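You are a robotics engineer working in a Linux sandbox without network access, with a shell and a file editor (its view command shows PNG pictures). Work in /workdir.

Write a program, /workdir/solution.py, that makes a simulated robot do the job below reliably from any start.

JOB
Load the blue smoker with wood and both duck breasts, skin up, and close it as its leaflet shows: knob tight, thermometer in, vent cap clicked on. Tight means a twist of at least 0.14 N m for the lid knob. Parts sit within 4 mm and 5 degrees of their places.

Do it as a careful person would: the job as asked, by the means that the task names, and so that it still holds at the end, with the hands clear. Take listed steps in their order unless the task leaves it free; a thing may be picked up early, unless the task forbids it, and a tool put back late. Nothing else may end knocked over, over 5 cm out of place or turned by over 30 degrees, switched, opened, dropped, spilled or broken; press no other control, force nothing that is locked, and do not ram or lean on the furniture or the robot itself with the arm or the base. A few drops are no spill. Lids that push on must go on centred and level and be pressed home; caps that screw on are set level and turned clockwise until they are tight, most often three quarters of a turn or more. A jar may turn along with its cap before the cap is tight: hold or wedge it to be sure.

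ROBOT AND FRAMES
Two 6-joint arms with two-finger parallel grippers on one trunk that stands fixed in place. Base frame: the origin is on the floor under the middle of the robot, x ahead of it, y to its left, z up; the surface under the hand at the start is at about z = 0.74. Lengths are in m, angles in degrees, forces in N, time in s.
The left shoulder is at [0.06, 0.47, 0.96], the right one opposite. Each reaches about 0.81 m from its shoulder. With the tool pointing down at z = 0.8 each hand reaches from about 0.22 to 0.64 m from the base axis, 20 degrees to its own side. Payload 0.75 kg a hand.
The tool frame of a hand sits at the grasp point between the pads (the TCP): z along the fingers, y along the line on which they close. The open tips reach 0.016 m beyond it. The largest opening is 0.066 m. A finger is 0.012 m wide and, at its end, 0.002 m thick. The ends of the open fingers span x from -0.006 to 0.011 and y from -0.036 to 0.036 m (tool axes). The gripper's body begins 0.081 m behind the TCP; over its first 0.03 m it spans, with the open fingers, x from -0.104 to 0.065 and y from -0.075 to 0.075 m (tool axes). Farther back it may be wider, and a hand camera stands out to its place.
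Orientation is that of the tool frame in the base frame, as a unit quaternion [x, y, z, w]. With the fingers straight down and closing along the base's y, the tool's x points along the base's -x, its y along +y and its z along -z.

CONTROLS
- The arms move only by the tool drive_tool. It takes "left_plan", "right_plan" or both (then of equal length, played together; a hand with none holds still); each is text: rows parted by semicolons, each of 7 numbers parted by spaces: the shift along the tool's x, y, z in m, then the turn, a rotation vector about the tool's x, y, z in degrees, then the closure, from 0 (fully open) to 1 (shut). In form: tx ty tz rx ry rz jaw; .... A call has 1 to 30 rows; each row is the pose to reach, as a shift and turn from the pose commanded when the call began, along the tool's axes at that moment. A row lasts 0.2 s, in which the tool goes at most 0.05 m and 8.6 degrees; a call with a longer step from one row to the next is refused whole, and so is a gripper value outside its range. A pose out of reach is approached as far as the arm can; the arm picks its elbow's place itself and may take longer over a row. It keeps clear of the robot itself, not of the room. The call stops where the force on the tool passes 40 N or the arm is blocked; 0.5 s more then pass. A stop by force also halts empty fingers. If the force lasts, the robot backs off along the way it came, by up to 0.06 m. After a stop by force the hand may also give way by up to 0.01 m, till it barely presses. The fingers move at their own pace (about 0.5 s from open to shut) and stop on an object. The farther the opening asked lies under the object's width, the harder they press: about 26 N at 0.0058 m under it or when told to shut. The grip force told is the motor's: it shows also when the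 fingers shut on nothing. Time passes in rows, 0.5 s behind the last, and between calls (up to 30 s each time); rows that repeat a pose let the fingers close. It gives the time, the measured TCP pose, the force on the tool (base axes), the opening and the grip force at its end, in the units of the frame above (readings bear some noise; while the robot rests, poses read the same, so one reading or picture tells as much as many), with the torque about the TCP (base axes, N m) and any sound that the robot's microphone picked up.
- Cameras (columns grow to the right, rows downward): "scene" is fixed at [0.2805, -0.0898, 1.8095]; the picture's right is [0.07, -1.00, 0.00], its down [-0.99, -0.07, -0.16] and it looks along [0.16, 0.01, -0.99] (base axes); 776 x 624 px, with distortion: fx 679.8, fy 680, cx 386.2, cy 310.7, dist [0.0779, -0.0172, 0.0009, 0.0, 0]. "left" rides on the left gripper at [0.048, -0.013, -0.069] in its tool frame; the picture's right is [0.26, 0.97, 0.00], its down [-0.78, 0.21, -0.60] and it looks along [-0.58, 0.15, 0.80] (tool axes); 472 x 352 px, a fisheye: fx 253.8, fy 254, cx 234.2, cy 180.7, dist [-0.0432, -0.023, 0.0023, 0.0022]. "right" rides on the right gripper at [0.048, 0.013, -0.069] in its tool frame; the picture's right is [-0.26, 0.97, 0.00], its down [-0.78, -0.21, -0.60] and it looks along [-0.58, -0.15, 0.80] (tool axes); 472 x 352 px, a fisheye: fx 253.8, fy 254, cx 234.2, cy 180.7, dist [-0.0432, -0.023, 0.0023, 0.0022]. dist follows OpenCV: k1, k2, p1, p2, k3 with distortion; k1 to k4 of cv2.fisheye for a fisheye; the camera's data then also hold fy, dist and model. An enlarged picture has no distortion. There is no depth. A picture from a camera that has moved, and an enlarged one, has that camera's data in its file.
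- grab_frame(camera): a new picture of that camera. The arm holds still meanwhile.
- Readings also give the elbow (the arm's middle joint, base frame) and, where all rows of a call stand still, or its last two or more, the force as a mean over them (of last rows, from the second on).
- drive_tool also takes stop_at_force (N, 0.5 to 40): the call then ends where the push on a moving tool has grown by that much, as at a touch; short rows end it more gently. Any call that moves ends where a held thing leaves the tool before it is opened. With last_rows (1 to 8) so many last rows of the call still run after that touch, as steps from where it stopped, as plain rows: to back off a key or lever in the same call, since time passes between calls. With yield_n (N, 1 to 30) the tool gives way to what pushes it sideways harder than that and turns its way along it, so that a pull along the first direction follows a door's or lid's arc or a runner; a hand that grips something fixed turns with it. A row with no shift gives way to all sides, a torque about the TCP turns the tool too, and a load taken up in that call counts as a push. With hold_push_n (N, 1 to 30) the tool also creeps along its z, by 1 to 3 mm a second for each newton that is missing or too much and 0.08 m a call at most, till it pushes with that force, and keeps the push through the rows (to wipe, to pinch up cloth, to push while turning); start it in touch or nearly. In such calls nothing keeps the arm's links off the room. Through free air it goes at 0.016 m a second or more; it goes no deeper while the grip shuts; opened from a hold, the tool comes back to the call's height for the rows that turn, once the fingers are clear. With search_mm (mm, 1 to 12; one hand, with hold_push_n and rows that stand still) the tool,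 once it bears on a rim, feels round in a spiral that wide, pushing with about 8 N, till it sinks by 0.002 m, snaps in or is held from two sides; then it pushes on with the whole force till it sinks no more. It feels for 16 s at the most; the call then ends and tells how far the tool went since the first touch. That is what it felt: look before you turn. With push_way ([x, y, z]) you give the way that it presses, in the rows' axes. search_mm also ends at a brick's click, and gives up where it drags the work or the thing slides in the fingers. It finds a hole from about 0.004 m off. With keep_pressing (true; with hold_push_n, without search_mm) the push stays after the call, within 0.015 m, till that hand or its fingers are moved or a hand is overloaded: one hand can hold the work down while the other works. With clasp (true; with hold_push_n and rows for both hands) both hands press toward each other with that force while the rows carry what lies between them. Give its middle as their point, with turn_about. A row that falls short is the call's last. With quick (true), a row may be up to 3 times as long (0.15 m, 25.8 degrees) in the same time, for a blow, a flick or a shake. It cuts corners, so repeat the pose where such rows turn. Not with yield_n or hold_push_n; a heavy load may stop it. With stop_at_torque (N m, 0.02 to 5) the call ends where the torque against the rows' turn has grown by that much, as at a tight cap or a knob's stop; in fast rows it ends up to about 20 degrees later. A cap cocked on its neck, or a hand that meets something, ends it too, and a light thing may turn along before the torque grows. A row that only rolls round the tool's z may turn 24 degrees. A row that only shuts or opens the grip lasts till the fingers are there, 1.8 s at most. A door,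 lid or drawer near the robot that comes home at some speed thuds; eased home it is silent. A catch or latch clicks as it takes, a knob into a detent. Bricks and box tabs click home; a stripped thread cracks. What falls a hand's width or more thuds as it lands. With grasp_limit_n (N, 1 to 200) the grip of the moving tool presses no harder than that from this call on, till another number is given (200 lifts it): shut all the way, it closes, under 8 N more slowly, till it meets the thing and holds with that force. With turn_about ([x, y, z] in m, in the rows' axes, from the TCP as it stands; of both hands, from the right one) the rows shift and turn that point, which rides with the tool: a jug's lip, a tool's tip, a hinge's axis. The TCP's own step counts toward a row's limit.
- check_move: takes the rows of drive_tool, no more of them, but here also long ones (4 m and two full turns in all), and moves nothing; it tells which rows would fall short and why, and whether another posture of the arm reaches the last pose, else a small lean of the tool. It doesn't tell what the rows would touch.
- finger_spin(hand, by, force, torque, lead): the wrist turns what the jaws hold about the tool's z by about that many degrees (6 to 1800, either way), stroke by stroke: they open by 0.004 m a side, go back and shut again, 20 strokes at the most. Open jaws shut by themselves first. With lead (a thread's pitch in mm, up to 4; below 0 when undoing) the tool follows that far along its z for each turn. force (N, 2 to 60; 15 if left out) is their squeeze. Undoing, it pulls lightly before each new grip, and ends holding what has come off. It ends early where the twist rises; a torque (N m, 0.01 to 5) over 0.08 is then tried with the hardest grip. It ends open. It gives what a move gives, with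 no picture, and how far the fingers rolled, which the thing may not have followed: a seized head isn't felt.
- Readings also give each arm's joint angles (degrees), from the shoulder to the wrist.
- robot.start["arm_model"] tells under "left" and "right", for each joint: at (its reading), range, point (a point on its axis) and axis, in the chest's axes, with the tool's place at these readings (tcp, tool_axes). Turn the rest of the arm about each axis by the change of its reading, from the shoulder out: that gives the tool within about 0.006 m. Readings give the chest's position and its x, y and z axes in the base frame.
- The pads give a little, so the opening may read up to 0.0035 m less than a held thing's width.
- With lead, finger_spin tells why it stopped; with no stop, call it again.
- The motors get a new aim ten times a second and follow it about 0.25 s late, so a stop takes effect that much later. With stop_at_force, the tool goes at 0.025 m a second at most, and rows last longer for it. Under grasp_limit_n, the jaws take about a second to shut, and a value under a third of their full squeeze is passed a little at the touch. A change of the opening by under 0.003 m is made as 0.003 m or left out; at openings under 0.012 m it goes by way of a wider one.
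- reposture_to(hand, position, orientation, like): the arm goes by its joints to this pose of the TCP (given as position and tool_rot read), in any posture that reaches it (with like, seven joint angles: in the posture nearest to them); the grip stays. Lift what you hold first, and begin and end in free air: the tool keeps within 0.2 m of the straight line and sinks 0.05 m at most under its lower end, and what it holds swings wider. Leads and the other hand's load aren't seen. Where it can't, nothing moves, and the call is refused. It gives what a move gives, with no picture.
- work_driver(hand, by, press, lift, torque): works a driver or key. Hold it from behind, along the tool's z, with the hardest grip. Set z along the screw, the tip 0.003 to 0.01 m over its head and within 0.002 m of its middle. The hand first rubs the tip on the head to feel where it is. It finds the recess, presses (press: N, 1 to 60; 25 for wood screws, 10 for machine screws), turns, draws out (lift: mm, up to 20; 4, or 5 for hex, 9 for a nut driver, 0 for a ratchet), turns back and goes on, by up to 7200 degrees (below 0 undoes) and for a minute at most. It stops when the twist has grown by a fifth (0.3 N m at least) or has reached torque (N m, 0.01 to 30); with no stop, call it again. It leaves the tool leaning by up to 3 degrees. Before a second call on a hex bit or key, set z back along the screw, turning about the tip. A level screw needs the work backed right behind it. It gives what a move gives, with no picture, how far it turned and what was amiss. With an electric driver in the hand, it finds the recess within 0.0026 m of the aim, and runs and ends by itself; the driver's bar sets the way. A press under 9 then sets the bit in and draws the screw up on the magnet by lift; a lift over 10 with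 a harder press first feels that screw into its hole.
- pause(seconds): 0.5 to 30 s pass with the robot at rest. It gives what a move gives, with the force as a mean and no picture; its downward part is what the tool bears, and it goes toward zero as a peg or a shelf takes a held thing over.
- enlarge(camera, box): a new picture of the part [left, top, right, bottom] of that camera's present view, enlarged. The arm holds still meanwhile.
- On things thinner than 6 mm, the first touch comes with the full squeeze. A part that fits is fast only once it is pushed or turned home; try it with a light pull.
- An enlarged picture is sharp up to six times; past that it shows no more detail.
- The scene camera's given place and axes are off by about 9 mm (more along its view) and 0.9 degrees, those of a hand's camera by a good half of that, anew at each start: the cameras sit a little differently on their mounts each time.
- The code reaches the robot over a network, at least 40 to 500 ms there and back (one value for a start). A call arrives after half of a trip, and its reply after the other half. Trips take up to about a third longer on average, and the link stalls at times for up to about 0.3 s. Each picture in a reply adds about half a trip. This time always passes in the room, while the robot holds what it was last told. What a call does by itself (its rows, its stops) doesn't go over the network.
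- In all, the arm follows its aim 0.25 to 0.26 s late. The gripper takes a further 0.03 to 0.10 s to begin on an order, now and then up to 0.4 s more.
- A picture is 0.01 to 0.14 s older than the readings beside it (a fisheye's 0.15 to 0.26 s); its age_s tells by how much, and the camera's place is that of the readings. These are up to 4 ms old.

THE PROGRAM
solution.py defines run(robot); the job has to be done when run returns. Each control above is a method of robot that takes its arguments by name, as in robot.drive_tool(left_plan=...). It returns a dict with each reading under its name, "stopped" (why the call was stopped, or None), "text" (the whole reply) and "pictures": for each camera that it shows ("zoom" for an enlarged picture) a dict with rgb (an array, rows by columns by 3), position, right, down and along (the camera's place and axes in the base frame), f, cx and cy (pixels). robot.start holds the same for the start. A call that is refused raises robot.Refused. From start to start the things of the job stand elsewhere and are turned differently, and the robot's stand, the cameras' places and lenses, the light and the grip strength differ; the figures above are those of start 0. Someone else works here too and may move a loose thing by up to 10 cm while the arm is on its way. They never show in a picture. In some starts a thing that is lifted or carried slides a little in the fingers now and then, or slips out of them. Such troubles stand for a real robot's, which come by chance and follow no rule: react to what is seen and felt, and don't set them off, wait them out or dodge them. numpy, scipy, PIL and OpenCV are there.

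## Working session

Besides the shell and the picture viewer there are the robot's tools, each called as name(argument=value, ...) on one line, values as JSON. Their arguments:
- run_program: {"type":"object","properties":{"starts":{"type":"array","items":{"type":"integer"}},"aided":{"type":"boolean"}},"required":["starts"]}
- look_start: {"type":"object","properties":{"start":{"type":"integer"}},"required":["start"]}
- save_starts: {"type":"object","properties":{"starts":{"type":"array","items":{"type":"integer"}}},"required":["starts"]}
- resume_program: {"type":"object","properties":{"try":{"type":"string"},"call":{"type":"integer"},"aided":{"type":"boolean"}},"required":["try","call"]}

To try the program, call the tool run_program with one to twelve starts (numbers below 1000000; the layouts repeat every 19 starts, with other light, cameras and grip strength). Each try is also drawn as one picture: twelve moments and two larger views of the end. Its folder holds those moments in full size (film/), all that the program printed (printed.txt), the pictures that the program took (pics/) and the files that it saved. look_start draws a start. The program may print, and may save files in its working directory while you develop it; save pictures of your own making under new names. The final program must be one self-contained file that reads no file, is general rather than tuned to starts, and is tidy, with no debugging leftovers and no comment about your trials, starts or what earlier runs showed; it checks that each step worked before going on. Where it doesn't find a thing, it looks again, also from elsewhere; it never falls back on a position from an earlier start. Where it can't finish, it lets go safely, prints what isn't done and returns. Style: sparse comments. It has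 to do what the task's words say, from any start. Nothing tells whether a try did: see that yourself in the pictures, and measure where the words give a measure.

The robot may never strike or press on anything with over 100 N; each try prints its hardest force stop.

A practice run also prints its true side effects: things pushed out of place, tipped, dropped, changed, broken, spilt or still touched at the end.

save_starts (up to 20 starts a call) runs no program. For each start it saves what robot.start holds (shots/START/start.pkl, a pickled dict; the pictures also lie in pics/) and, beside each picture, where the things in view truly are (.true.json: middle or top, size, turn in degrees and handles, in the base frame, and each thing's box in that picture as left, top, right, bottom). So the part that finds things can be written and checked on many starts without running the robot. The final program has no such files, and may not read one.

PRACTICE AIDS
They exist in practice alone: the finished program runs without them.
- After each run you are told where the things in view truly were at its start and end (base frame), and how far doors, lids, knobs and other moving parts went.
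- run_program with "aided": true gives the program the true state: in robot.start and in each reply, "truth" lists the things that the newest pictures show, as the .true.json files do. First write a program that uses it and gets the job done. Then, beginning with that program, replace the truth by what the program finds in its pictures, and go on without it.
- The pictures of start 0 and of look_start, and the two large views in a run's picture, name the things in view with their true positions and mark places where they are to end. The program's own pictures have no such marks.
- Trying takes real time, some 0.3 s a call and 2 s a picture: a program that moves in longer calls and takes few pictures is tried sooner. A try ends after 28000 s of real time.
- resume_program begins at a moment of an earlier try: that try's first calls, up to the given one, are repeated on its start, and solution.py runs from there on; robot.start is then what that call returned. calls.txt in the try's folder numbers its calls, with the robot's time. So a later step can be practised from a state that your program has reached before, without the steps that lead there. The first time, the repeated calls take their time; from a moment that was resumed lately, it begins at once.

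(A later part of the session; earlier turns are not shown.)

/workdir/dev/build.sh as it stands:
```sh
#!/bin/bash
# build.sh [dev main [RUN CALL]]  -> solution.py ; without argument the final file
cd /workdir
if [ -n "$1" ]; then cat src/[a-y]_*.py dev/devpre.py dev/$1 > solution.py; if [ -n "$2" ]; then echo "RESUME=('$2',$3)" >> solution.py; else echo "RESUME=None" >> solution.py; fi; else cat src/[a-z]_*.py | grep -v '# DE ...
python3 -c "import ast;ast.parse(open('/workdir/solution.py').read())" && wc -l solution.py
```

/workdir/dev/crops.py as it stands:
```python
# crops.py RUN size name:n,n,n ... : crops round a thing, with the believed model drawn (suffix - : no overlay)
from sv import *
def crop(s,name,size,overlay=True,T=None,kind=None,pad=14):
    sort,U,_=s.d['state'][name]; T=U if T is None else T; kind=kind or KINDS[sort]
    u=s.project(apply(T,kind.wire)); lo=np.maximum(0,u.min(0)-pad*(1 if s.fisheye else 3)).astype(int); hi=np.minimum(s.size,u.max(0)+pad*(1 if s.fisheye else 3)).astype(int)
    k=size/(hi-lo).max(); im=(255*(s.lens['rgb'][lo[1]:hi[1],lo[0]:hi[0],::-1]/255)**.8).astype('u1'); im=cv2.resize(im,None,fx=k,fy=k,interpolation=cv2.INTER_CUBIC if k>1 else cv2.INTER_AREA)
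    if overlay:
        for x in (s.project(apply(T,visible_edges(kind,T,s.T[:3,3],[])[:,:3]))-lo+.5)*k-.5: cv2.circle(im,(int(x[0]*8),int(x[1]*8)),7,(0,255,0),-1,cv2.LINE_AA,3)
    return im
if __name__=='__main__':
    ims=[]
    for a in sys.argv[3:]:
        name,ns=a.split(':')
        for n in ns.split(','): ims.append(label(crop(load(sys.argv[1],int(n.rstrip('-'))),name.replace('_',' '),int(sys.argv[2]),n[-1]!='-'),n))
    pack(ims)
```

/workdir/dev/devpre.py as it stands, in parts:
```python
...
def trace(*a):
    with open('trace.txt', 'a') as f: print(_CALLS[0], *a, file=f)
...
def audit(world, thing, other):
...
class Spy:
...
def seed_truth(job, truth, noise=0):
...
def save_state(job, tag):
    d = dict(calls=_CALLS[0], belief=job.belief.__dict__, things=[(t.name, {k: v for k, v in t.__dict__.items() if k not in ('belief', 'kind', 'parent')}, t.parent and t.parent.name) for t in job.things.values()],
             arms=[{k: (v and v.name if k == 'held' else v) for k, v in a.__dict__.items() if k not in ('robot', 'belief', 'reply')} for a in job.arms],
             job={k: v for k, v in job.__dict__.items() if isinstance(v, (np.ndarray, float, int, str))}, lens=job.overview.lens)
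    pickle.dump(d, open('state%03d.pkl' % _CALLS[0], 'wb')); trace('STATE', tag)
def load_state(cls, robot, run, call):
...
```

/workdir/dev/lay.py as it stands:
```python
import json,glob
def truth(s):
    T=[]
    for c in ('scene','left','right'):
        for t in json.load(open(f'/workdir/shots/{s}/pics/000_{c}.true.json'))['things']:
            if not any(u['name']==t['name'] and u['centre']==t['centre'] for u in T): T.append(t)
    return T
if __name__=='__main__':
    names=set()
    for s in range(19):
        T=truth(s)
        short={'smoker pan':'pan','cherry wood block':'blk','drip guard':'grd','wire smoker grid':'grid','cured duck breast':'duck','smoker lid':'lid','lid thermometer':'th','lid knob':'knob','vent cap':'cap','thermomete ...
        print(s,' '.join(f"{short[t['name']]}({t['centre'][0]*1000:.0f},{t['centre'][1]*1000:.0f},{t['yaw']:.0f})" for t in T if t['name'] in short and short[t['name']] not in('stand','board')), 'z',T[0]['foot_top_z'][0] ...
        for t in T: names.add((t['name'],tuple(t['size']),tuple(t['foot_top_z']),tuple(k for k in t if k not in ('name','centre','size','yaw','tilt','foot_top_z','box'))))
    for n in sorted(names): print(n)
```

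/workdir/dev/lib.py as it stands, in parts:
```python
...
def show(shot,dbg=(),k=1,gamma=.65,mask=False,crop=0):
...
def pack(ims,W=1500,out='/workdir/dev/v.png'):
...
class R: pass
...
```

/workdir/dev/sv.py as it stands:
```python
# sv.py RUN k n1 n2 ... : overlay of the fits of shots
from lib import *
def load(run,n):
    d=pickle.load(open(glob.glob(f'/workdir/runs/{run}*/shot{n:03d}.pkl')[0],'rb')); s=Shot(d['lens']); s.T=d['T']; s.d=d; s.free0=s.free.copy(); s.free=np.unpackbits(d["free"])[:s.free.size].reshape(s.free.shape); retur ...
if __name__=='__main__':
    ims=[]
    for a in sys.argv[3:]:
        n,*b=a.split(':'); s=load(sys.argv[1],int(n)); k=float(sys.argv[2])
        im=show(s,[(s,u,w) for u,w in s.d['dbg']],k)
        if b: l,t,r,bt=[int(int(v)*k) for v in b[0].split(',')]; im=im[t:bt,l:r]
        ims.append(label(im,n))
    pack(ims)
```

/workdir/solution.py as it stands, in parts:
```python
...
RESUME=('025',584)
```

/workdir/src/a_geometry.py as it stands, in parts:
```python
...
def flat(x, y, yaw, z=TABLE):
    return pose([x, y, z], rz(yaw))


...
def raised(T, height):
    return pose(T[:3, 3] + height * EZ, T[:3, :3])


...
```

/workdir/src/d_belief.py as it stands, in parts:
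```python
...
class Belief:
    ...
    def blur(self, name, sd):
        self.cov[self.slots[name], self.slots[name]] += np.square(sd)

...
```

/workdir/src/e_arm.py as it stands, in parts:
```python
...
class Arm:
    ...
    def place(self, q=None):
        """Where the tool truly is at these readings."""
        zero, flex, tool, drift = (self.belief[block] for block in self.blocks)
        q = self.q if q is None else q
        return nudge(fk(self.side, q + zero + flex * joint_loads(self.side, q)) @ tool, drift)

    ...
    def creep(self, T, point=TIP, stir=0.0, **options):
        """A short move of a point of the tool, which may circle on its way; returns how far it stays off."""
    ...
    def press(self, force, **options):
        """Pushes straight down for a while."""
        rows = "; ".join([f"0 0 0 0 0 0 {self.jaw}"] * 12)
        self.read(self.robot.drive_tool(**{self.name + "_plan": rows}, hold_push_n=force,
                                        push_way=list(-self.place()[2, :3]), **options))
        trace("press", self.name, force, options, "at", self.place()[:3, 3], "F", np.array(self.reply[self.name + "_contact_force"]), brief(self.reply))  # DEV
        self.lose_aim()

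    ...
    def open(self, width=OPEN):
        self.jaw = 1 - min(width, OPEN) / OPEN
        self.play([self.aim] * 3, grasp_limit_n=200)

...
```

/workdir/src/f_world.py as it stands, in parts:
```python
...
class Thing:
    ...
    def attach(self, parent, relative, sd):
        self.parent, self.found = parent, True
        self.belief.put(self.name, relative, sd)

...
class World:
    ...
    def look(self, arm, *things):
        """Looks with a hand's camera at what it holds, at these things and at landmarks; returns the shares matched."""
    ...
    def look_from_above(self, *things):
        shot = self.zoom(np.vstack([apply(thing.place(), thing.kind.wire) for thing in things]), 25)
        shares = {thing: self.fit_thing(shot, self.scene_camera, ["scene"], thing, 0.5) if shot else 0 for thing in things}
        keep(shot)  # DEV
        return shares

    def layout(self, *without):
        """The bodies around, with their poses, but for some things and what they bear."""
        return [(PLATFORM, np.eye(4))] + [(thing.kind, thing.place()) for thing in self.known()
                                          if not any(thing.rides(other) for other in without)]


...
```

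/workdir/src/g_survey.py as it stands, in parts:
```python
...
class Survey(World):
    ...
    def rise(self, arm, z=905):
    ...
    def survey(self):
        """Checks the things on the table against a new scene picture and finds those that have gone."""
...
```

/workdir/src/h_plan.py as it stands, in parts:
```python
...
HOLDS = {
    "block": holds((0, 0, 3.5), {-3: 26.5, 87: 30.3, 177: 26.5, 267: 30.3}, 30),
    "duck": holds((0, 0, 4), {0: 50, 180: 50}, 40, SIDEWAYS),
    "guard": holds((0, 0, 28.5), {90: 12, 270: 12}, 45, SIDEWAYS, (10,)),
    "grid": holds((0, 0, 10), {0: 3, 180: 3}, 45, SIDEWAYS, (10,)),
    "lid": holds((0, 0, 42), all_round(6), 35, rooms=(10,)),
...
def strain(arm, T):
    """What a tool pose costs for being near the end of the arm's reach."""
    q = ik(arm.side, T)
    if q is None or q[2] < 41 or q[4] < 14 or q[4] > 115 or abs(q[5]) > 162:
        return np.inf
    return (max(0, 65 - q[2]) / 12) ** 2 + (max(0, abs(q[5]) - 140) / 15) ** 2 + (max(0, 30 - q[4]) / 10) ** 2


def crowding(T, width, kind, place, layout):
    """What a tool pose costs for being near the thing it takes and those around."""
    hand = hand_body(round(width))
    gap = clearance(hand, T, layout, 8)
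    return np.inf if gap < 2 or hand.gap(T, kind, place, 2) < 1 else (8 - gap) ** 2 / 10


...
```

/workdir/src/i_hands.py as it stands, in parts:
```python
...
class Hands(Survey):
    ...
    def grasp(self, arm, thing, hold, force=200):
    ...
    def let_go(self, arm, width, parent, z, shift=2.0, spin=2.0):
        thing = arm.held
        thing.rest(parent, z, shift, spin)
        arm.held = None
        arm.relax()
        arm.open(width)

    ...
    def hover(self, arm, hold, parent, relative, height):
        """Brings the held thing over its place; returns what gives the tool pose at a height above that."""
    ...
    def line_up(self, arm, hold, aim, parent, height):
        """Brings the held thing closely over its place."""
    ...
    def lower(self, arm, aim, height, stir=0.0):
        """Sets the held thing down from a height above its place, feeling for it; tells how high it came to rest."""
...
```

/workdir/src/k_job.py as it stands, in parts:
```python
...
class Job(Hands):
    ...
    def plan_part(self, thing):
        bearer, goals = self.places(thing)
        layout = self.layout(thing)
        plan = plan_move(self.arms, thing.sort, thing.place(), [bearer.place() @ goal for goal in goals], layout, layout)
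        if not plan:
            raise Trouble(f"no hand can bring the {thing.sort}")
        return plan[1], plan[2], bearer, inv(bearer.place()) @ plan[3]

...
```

```bash
cd /workdir
cat > dev/main_k.py <<'E'

def tell(j,*names):
    j.robot.grab_frame(camera='scene'); a=list(_TRUTH); j.robot.grab_frame(camera='right'); _TRUTH[:]=a+list(_TRUTH)
    for n in names: audit(j,j.things[n],j.things['lid'])
def run(robot):
    robot=Spy(robot); j=_JOB[0]=load_state(Job,robot,*RESUME)
    knob,lid,cap,th=(j.things[n] for n in ('knob','lid','cap','thermometer'))
    j.belief.blur('pan',[4,4,0,0,0,2]); j.look_from_above(lid); j.look_from_above(lid)
    arm,hold,bearer,goal=j.plan_part(th)
    j.grasp(arm,th,hold)
    for k in range(4): arm.creep(raised(arm.place(),7)); audit(j,th,j.things['stand'])
    aim=j.hover(arm,hold,lid,goal,50); j.line_up(arm,hold,aim,lid,45)
    h=j.lower(arm,aim,45); trace('REST',h); tell(j,'thermometer')
    if h>30: arm.press(6,search_mm=4); trace('rel',(inv(lid.place())@th.place())[:3,3]); tell(j,'thermometer')
    for f in (5,10,15,20):
        arm.press(f); trace('rel',(inv(lid.place())@th.place())[:3,3]); tell(j,'thermometer')
    j.look(arm,lid)
    j.let_go(arm,hold.release,lid,8,.5,3); tell(j,'thermometer')
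    j.rise(arm); j.rise(arm,930); j.look(arm,lid,th); tell(j,'thermometer'); th.done=True
    j.survey(); j.look_from_above(lid,th,cap,knob); save_state(j,'end')
E
dev/build.sh main_k.py 026 658
```

```text
1655 solution.py
```

resume_program(try="026_start3", call=658, aided=true)

```text
start 3: the program ran to its end; ended at 1068 s after 62 calls; force stops 0; side effects: none; picture: runs/027_start3/film.png
truly, at the start (base frame, m): smoker pan middle [0.587, 0.066, 0.771], turned -88.0 degrees; cherry wood block middle [0.383, -0.21, 0.748], turned -95.0 degrees; cherry wood block middle [0.33, -0.076, 0.748], turned -69.0 degrees; cherry wood block middle [0.439, -0.209, 0.748], turned 155.0 degrees; drip guard middle [0.583, -0.099, 0.758], turned -91.0 degrees; wire smoker grid middle [0.599, -0.25, 0.755], turned -88.0 degrees; cured duck breast middle [0.394, 0.267, 0.761], turned -85.0 degrees; cured duck breast middle [0.412, 0.125, 0.761], turned -81.0 degrees; smoker lid middle [0.591, 0.262, 0.766], turned -96.0 degrees; lid thermometer middle [0.441, -0.072, 0.772], turned -107.0 degrees; lid knob middle [0.294, -0.327, 0.754], turned 175.0 degrees; vent cap middle [0.429, -0.11, 0.788], turned 73.0 degrees; thermometer stand middle [0.436, -0.089, 0.76], turned -107.0 degrees; smoked duck chunk middle [0.449, -0.374, 0.762], turned 99.0 degrees; smoked duck chunk middle [0.523, -0.374, 0.762], turned 90.0 degrees; narrow meat board middle [0.403, 0.196, 0.744], turned -83.0 degrees
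truly, at the end (base frame, m): smoker pan middle [0.323, -0.04, 0.771], turned -89.0 degrees; smoker lid middle [0.323, -0.039, 0.821], turned -89.0 degrees; lid thermometer middle [0.407, -0.038, 0.835], turned -89.0 degrees; lid knob middle [0.323, -0.039, 0.849], turned 137.0 degrees; vent cap middle [0.253, -0.04, 0.844], turned 138.0 degrees; thermometer stand middle [0.302, -0.185, 0.76], turned -91.0 degrees
```

```bash
cd /workdir; cut -c1-300 runs/027_start3/trace.txt | grep -vE '  miss|  fit .* ok|look' | grep -vE 'play.*\{\}'
```

```text
659 zoom #1
660 zoom #2
660 GRASP thermometer right (0, 0, 0, 8) [ 306.6 -166.8  746. ]
661 jump right [ 306.5 -168.8  915. ] q [ 49.3  11.5 103.6   2.7  67.4 142.7] miss [ 0.  -0.1 -0.1 -0.  -0.3  0.1] 
662 play right 3 dev [ 0.1  0.3  0.4  0.1  0.1 -0. ] F [ -8.7 -10.   -2.3] w 52.9 {'grasp_limit_n': 200} 
673   AUDIT thermometer vs world err [3.5 0.1 0.4] yaw 0.6 tilt est 0.7 true 0 
673   grasp miss [ 0.5 -0.6  0.8  0.2 -0.1 -0.2]
674 play right 5 dev [-0.2  1.9  0.2 -0.  -0.  -0. ] F [ 2.   1.4 -1.9] w 34.6 {'grasp_limit_n': 200} 
675   AUDIT thermometer vs stand err [-0.  -0.9  6.3] yaw -0.0 tilt est 0.7 true 0 true rel [-18.   -0.3   5.5] yaw 0.0
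676   AUDIT thermometer vs stand err [ 0.8 -0.6 14.1] yaw -0.1 tilt est 0.6 true 0 true rel [-18.   -0.3   5.5] yaw 0.0
677   AUDIT thermometer vs stand err [-0.7  0.1 19.9] yaw -0.1 tilt est 0.5 true 0 true rel [-18.   -0.3   5.5] yaw 0.0
678   AUDIT thermometer vs stand err [-2.  -1.6 26. ] yaw -0.2 tilt est 0.5 true 0 true rel [-18.   -0.3   5.5] yaw 0.0
684   fit pan BAD 0.09 5 [-1.6 -0.1  0.  -0.   0.1 -0. ] sd [1.4 1.5 1.2 0.3 0.3 0.3]
684   fit knob BAD 0.54 33 [ 0.5 -0.6 -0.3  0.   0.  -0.1] sd [2.4 2.3 1.7 0.7 0.7 9.2]
684   AUDIT thermometer vs lid err [ 0.6 -0.3 -3. ] yaw -0.1 tilt est 1.0 true 1 true rel [ 0.4 81.  54.5] yaw 0.0
686   fit knob BAD 0.54 33 [ 2.3  1.1 -1.3  0.   0.2 -0.2] sd [2.1 2.  1.5 0.7 0.7 9.2]
686   fit stand BAD 0.49 20 [ 0.5  0.  -0.3  0.1  0.   0.1] sd [1.5 1.2 1.6 0.5 0.4 0.5]
686   AUDIT thermometer vs lid err [ 0.1 -2.3 -3.2] yaw -0.1 tilt est 0.4 true 1 true rel [-1.6 83.  56.5] yaw 0.0
687   lowered to 39.7 miss [ 0.6  0.4 -1.6 -0.2 -0.1 -0.4]
688   lowered to 34.4 miss [-0.2 -0.2 -3.7 -0.2 -0.1 -0.4]
688 REST 38.160980703940695
690   AUDIT thermometer vs lid err [ 0.6 -1.7 -2.7] yaw 0.4 tilt est 0.4 true 1 true rel [-0.6 83.  48.5] yaw 0.0
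691 press right 6 {'search_mm': 4} at [410.2 -37.2 864.9] F [-5.  -6.5 -1. ] stopped in row 12 (right hand): it sank and bears again, or is held from two sides; the commanded pose is now the measured one
691 rel [-0.1 82.6 11.6]
693   AUDIT thermometer vs lid err [-0.4 -0.8 -3.2] yaw 0.6 tilt est 0.4 true 1 true rel [ 0.4 83.  14.5] yaw 0.0
694 press right 5 {} at [410.3 -37.2 864.9] F [7.  6.9 9.7] 
694 rel [-0.3 83.  11.6]
696   AUDIT thermometer vs lid err [-0.1 -0.7 -3.2] yaw 0.6 tilt est 0.6 true 0 true rel [ 0.4 83.  14.5] yaw 0.0
697 press right 10 {} at [410.5 -37.2 864.8] F [ 5.5  5.5 14.9] 
697 rel [-0.6 83.4 11.6]
699   AUDIT thermometer vs lid err [ 0.2 -0.5 -3.2] yaw 0.6 tilt est 0.8 true 0 true rel [ 0.4 83.  14.5] yaw 0.0
700 press right 15 {} at [410.6 -36.9 864.8] F [ 6.1  4.8 18.6] 
700 rel [-1.1 83.8 11.6]
702   AUDIT thermometer vs lid err [ 0.5 -0.1 -2.2] yaw 0.6 tilt est 1.3 true 0 true rel [ 0.4 83.  13.5] yaw 0.0
703 press right 20 {} at [410.7 -36.8 864.8] F [ 1.4 -1.  24.8] 
703 rel [-1.6 84.2 11.6]
705   AUDIT thermometer vs lid err [-0.3  0.2 -3.2] yaw 0.7 tilt est 1.7 true 0 true rel [ 0.5 84.  14.5] yaw 0.0
708 play right 3 dev [-0.   3.   0.5 -0.  -1.   0. ] F [ 1.1  0.4 10.2] w 43.6 {'grasp_limit_n': 200} 
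710   AUDIT thermometer vs lid err [ 0.5  0.4 -5.8] yaw 0.4 tilt est 0.3 true 0 true rel [ 0.5 84.  13.5] yaw 0.0
713   fit pan BAD 0.22 7 [-1.  -0.3  0.  -0.   0.1  0.1] sd [1.3 1.4 1.  0.4 0.3 0.4]
713   fit stand BAD 0.46 24 [-0.2  0.2 -0.3  0.   0.  -0.1] sd [1.6 1.4 1.5 0.4 0.4 0.4]
715   AUDIT thermometer vs lid err [-0.4 -0.3 -5.8] yaw 0.4 tilt est 0.3 true 0 true rel [ 0.5 84.  13.5] yaw 0.0
716 jump right [  50. -200. 1030.] q [ 90.  -16.8 112.9   4.3  86.3   2. ] miss [-0.1  0.2  0.  -0.1 -0.1  0.1] 
717 SURVEY #12
717   fit pan BAD 0.3 30 [-0.2 -0.   0.1 -0.   0.   0. ] sd [0.6 0.7 1.5 0.2 0.1 0.2]
718 zoom #13
718   fit pan BAD 0.12 4 [-0.1 -0.1  0.  -0.   0.   0. ] sd [0.6 0.7 1.5 0.2 0.1 0.2]
718   fit stand BAD 0.79 90 [-0.3  0.1  0.4 -0.  -0.1  0. ] sd [0.5 1.5 3.8 0.3 0.3 0.3]
718   fit board BAD 0.98 140 [ 0.  0. -0. -0.  0.  0.] sd [0.4 0.3 1.2 0.1 0.1 0.1]
718 FIND pan [(0.52, array([328., -52.])), (0.3, array([248., -74.])), (0.19, array([432., -50.])), (0.1, array([450., 120.]))]
719 zoom #14
720 zoom #15
720   fit lid BAD 0.15 21 [ 0.6  0.3 -0.1  0.  -0.  -0.1] sd [2.  2.2 1.5 0.2 0.2 0.7]
720   fit thermometer BAD 0.07 7 [-2.1 -1.8 -0.1  0.1 -0.1 -0.1] sd [3.2 3.6 7.7 0.6 0.6 5. ]
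720   fit cap BAD 0.03 1 [ 0.2  0.1  0.  -0.   0.  -0. ] sd [ 2.1  4.2 11.2  0.9  0.9  8.9]
720   fit knob BAD 0.04 2 [-0.5  0.9  0.3 -0.  -0.  -0.1] sd [2.4 3.2 7.5 0.6 0.6 7.3]
720 STATE end
```

```bash
cd /workdir/dev
python3 crops.py 027 330 thermometer:4,5,6,7,9,10- ; python3 - <<'E'
from sv import *
a=cv2.imread('v.png'); s=load('027',15)
pack([a,show(s,(),.8)])
E
```

```text
(no output)
```

View /workdir/dev/v.png

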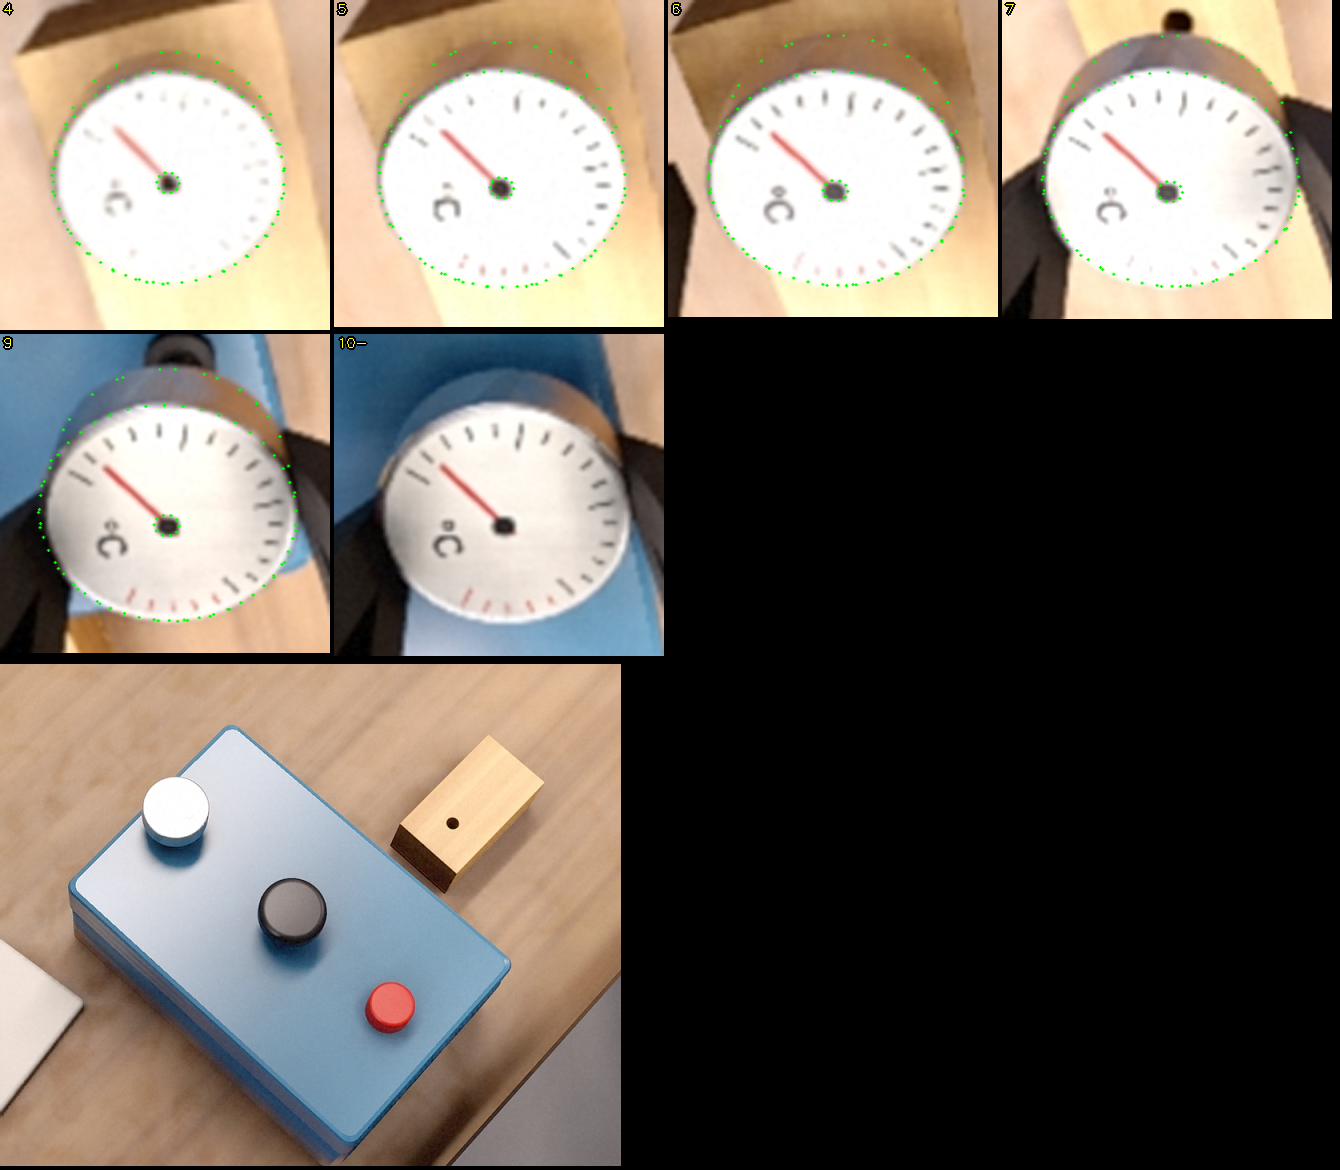

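```bash
cd /workdir/dev; cat dry.py; python3 lay.py | cut -c1-330; time python3 dry.py 4 16 18 2>&1 | cut -c1-200
```

```text
# planner dry run on the 19 layouts
from lib import *
from lay import truth
class Dry(Job):
    def is_bare(s,o): return o[:,1].max()<s.edge-10 and not ((o[:,0]>405)&(o[:,1]<s.py-375)).any() and o[:,1].min()>s.ymin
    def set_aside(s,t,plan):
        c,arm,hold,goal=plan; s.out.append(f"{t.name}>{arm.name[0]}{hold.note[:3]}({goal[0,3]:.0f},{goal[1,3]:.0f},{yaw_of(goal):.0f})c{c:.0f}"); t.attach(None,goal,[1]*6)
    def drag(s,t,ch,goal):
        p=plan_drag(s.arms,t,ch,goal,s.layout(t))
        if not p: raise Trouble('drag '+t.name)
        arm,hold,end=p; s.out.append(f"drag {t.name} {arm.name[0]}{hold.note[:3]}({end[0,3]:.0f},{end[1,3]:.0f})"); t.attach(None,end,[1]*6)
    def load(s,t):
        arm,hold,b,goal=s.plan_part(t); s.out.append(f"{t.name[:2]}:{arm.name[0]}{hold.note[1:3]}{ik(arm.side,t.place()@hold.T)[2]:.0f}/{ik(arm.side,b.place()@goal@hold.T)[2]:.0f}"); t.attach(b,goal,[1]*6)
for st in (map(int,sys.argv[1:]) if sys.argv[1:] else range(19)):
    r=R(); r.start=pickle.load(open(f'/workdir/shots/{st}/start.pkl','rb')); j=Dry(r); seed_truth(j,truth(st)); j.out=[]; t0=time.time()
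    j.edge=j.things['lid'].place()[1,3]+85; j.py=j.things['pan'].place()[1,3]; j.ymin=-300 if st==6 else -600
    try:
        for _ in range(16):
            if not j.fetch_pan(): break
        for n in PLACES: j.load(j.things[n])
    except Trouble as e: j.out.append('!!! '+str(e))
    print(st,'%.0fs'%(time.time()-t0),' '.join(j.out).replace(', ',','))
0 pan(594,-33,-82) blk(305,-28,-79) blk(445,-310,103) blk(440,-250,71) grd(597,-188,-90) grid(600,-352,-81) duck(428,173,-94) duck(424,29,-90) lid(596,158,-86) th(384,-121,-70) knob(378,-308,99) cap(397,-159,110) z 0.74
1 pan(591,65,-91) blk(470,-51,79) blk(352,-181,134) blk(369,-258,-73) grd(602,-86,-89) grid(544,-238,-87) duck(424,248,-104) duck(395,107,-100) lid(589,232,-89) th(398,-60,-85) knob(295,-261,142) cap(402,-100,95) z 0.74
2 pan(603,77,-92) blk(347,-1,99) blk(378,-324,-120) blk(277,-161,34) grd(570,-80,-86) grid(528,-241,-82) duck(432,269,-92) duck(431,125,-88) lid(600,255,90) th(406,-68,-60) knob(298,-283,64) cap(427,-103,120) z 0.74
3 pan(587,66,-88) blk(383,-210,-95) blk(330,-76,-69) blk(439,-209,155) grd(583,-99,-91) grid(599,-250,-88) duck(394,267,-85) duck(412,125,-81) lid(591,262,-96) th(441,-72,-107) knob(294,-327,175) cap(429,-110,73) z 0.74
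4 pan(610,64,-88) blk(331,-5,-20) blk(519,-69,-132) blk(594,-58,55) grd(305,-191,-16) grid(571,-202,-94) duck(425,245,-89) duck(433,102,-85) lid(597,242,-92) th(431,-53,-85) knob(424,-285,83) cap(434,-93,95) z 0.74
5 pan(599,115,-82) blk(339,116,110) blk(426,-236,125) blk(318,31,-24) grd(612,-48,-90) grid(592,-200,-91) duck(431,302,-92) duck(431,158,-88) lid(587,299,-87) th(421,24,-77) knob(325,-191,115) cap(430,-14,103) z 0.74
6 pan(589,183,-97) blk(375,-54,80) blk(431,106,125) blk(367,-139,-65) grd(608,16,-98) grid(606,-142,-87) duck(416,374,-93) duck(414,230,-89) lid(592,356,-87) th(426,38,-129) knob(344,-227,-109) cap(400,7,51) z 0.74
7 pan(596,69,-81) blk(358,-97,112) blk(451,-285,-169) blk(365,-152,63) grd(604,-93,-94) grid(599,-249,-85) duck(410,262,-93) duck(406,118,-89) lid(597,245,-90) th(426,-21,-90) knob(298,-74,-139) cap(425,-61,90) z 0.74
8 pan(586,-45,-91) blk(399,-71,2) blk(344,-223,157) blk(325,-124,43) grd(593,-188,-90) grid(592,-342,-84) duck(416,175,-93) duck(414,31,-89) lid(596,120,-89) th(449,-158,-97) knob(337,-286,-13) cap(444,-198,83) z 0.74
9 pan(587,174,-95) blk(433,-103,140) blk(326,55,137) blk(339,-156,-48) grd(582,-1,-90) grid(589,-149,-91) duck(401,362,-106) duck(367,222,-102) lid(605,365,-92) th(431,82,-86) knob(287,-75,-60) cap(434,43,94) z 0.74
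10 pan(593,182,-91) blk(465,-1,74) blk(325,206,-179) blk(452,-198,-40) grd(599,24,-93) grid(620,-139,-95) duck(438,340,-93) duck(435,196,-89) lid(603,366,-92) th(389,66,-104) knob(373,-228,-172) cap(379,27,76) z 0.74
11 pan(596,59,-92) blk(312,49,-174) blk(280,0,-4) blk(350,-242,172) grd(576,-100,-99) grid(549,-265,-90) duck(419,246,-95) duck(411,102,-91) lid(595,245,-77) th(427,-14,-92) knob(296,-327,75) cap(426,-54,88) z 0.74
12 pan(605,167,-89) blk(369,-54,169) blk(405,-194,-90) blk(340,-269,113) grd(604,16,-91) grid(615,-156,-95) duck(382,371,-84) duck(403,228,-80) lid(594,330,-84) th(457,40,-93) knob(275,119,153) cap(455,0,87) z 0.74
13 pan(604,157,-88) blk(426,-151,155) blk(356,-145,-119) blk(290,-219,53) grd(589,12,-91) grid(618,-152,-90) duck(383,341,-92) duck(382,197,-88) lid(594,328,-98) th(406,74,-60) knob(352,-46,-124) cap(426,39,120) z 0.74
14 pan(603,168,-93) blk(355,-147,88) blk(433,-37,-65) blk(329,-257,-77) grd(585,6,-95) grid(570,-152,-86) duck(399,337,-106) duck(365,197,-102) lid(587,355,-92) th(390,77,-61) knob(276,-31,84) cap(409,42,119) z 0.74
15 pan(599,66,-82) blk(312,-303,30) blk(396,-91,-89) blk(353,-224,93) grd(615,-94,-89) grid(607,-253,-90) duck(376,236,-83) duck(398,94,-79) lid(597,255,-89) th(466,-65,-107) knob(368,-162,-32) cap(455,-104,73) z 0.74
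16 pan(606,178,-85) blk(413,-64,129) blk(328,-35,4) blk(327,-93,99) grd(600,13,-90) grid(570,-133,-92) duck(369,344,-85) duck(387,201,-81) lid(597,347,-92) th(418,40,-98) knob(289,28,68) cap(413,0,82) z 0.74
17 pan(608,77,-90) blk(365,-125,10) blk(309,-303,-113) blk(444,-170,41) grd(611,-98,-81) grid(616,-251,91) duck(358,196,-93) duck(356,52,-89) lid(593,253,-99) th(439,-46,-99) knob(380,-258,130) cap(433,-86,81) z 0.74
18 pan(587,-32,-92) blk(336,23,103) blk(419,-367,-87) blk(431,-259,137) grd(597,-188,-90) grid(587,-348,-81) duck(431,152,-92) duck(431,8,-88) lid(590,167,-85) th(403,-147,-126) knob(305,-259,-52) cap(379,-179,54) z 0.74
('cherry wood block', (0.032, 0.028, 0.017), (0.74, 0.757), ())
('cured duck breast', (0.112, 0.05, 0.026), (0.748, 0.774), ())
('drip guard', (0.112, 0.188, 0.037), (0.74, 0.777), ())
('lid knob', (0.036, 0.036, 0.028), (0.74, 0.768), ())
('lid thermometer', (0.036, 0.036, 0.053), (0.746, 0.799), ())
('narrow meat board', (0.28, 0.066, 0.008), (0.74, 0.748), ())
('smoked duck chunk', (0.032, 0.024, 0.026), (0.75, 0.774), ())
('smoker lid', (0.136, 0.206, 0.052), (0.74, 0.792), ())
('smoker pan', (0.136, 0.206, 0.062), (0.74, 0.802), ())
('thermometer stand', (0.08, 0.044, 0.04), (0.74, 0.78), ())
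('vent cap', (0.024, 0.024, 0.017), (0.78, 0.797), ())
('wire smoker grid', (0.127, 0.197, 0.03), (0.74, 0.77), ())
4 18s stand>r(0,0,0)(425,-200,-90)c0 block 1>l(87,0,0)(335,85,-20)c0 block 2>r(177,15,0)(380,-425,-132)c2 block 3>r(-3,30,0)(335,-485,55)c4 !!! there is no room for the grid
16 12s stand>l(180,-10,0)(290,175,-90)c0 knob>l(0,0,0)(275,280,68)c0 block 1>r(-3,0,0)(425,-110,129)c0 block 2>r(-3,0,0)(275,-110,4)c0 drag guard l(90,45,-3)(470,13) guard>r(90,30,3)(305,-215,-90)c4 d
18 4s stand>r(180,0,0)(260,10,-90)c0 guard>r(270,-20,0)(305,-410,0)c1 drag pan r(90,35,0)(582,-144) drag pan r(180,0,0)(328,-144) drag pan r(0,0,0)(305,-144) bl:r(-5,0)60/93 bl:r(0,0)115/106 bl:r(5,0)
real	0m33.991s
user	0m33.881s
sys	0m0.079s
```

```bash
cd /workdir/dev; python3 dry.py 16 18 2>&1 | cut -c150-600; cat > t11.py <<'E'
from lib import *
from lay import truth
st=18
r=R(); r.start=pickle.load(open(f'/workdir/shots/{st}/start.pkl','rb')); j=Job(r); seed_truth(j,truth(st))
j.things['pan'].attach(None,flat(305,-144,-90),[1]*6); j.things['stand'].attach(None,flat(260,10,-90),[1]*6); j.things['guard'].attach(j.things['pan'],flat(0,0,0,3),[1]*6)
for n in ('duck 1','duck 2'):
  t=j.things[n]; print(n,t.place()[:3,3])
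  for y in (46.6,-46.6):
    goal=j.things['pan'].place()@flat(0,y,0,49.5); lay=j.layout(t)
    for arm in j.arms:
        o=[]
        for h in HOLDS['duck']:
            a,b=strain(arm,t.place()@h.T),strain(arm,goal@h.T)
            if a+b<np.inf: o.append((round(h.cost+a+b,1),h.note,round(a,1),round(b,1),round(crowding(t.place()@h.T,h.opening,t.kind,t.place(),lay),1),round(crowding(goal@h.T,h.release,t.kind,goal,lay),1)))
        print(y,arm.name,len(o),[tuple(map(lambda v:v if isinstance(v,tuple) else float(v),x)) for x in sorted(o)[:3]])
E
python3 t11.py
```

```text
0,45,-3)(470,13) guard>r(90,30,3)(305,-215,-90)c4 drag pan l(90,35,-3)(582,18) drag pan l(0,25,0)(351,18) drag pan l(0,20,0)(305,18) bl:r(10,0)87/57 bl:r(0,0)103/63 !!! no hand can bring the block
05,-144) bl:r(-5,0)60/93 bl:r(0,0)115/106 bl:r(5,0)106/112 gu:r(0,0)142/106 gr:r(0,0)65/105 du:l(35,0)102/49 du:r(-15,0)55/124 li:l(30,0)67/56 kn:r(0,0)127/103 ca:r(0,0)79/113 th:r(0,0)66/89
duck 1 [431. 152. 748.]
46.6 left 24 [(4.5, (0, 40, 0, 8), 0.0, 0.5, inf, 0.0), (4.8, (0, 35, 0, 8), 0.0, 1.7, inf, 0.0), (4.8, (0, 35, 3, 8), 0.0, 1.2, 3.4, 0.0)]
46.6 right 0 []
-46.6 left 60 [(2.3, (0, 25, 0, 8), 0.0, 0.7, 1.7, 0.0), (2.3, (0, 30, 0, 8), 0.0, 0.0, 2.0, 0.0), (2.6, (0, 25, 3, 8), 0.0, 0.5, 3.4, 0.0)]
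-46.6 right 0 []
duck 2 [431.   8. 748.]
46.6 left 24 [(4.5, (0, 40, 0, 8), 0.0, 0.5, 1.8, 0.0), (4.8, (0, 35, 0, 8), 0.0, 1.7, 2.1, 0.0), (4.8, (0, 35, 3, 8), 0.0, 1.2, 3.4, 0.0)]
46.6 right 100 [(1.1, (0, -20, 0, 8), 0.1, 0.0, 1.6, 0.0), (1.2, (0, -15, 0, 8), 0.6, 0.0, 1.6, 0.0), (1.2, (180, 20, 0, 8), 0.2, 0.0, 1.6, 0.0)]
-46.6 left 60 [(2.3, (0, 25, 0, 8), 0.0, 0.7, 2.0, 0.0), (2.3, (0, 30, 0, 8), 0.0, 0.0, 2.3, 0.0), (2.6, (0, 25, 3, 8), 0.0, 0.5, inf, 0.0)]
-46.6 right 100 [(1.2, (0, -15, 0, 8), 0.6, 0.0, 1.6, 0.0), (1.4, (0, -20, 0, 8), 0.1, 0.3, 1.6, 0.0), (1.4, (180, 20, 0, 8), 0.2, 0.2, 1.6, 0.0)]
```

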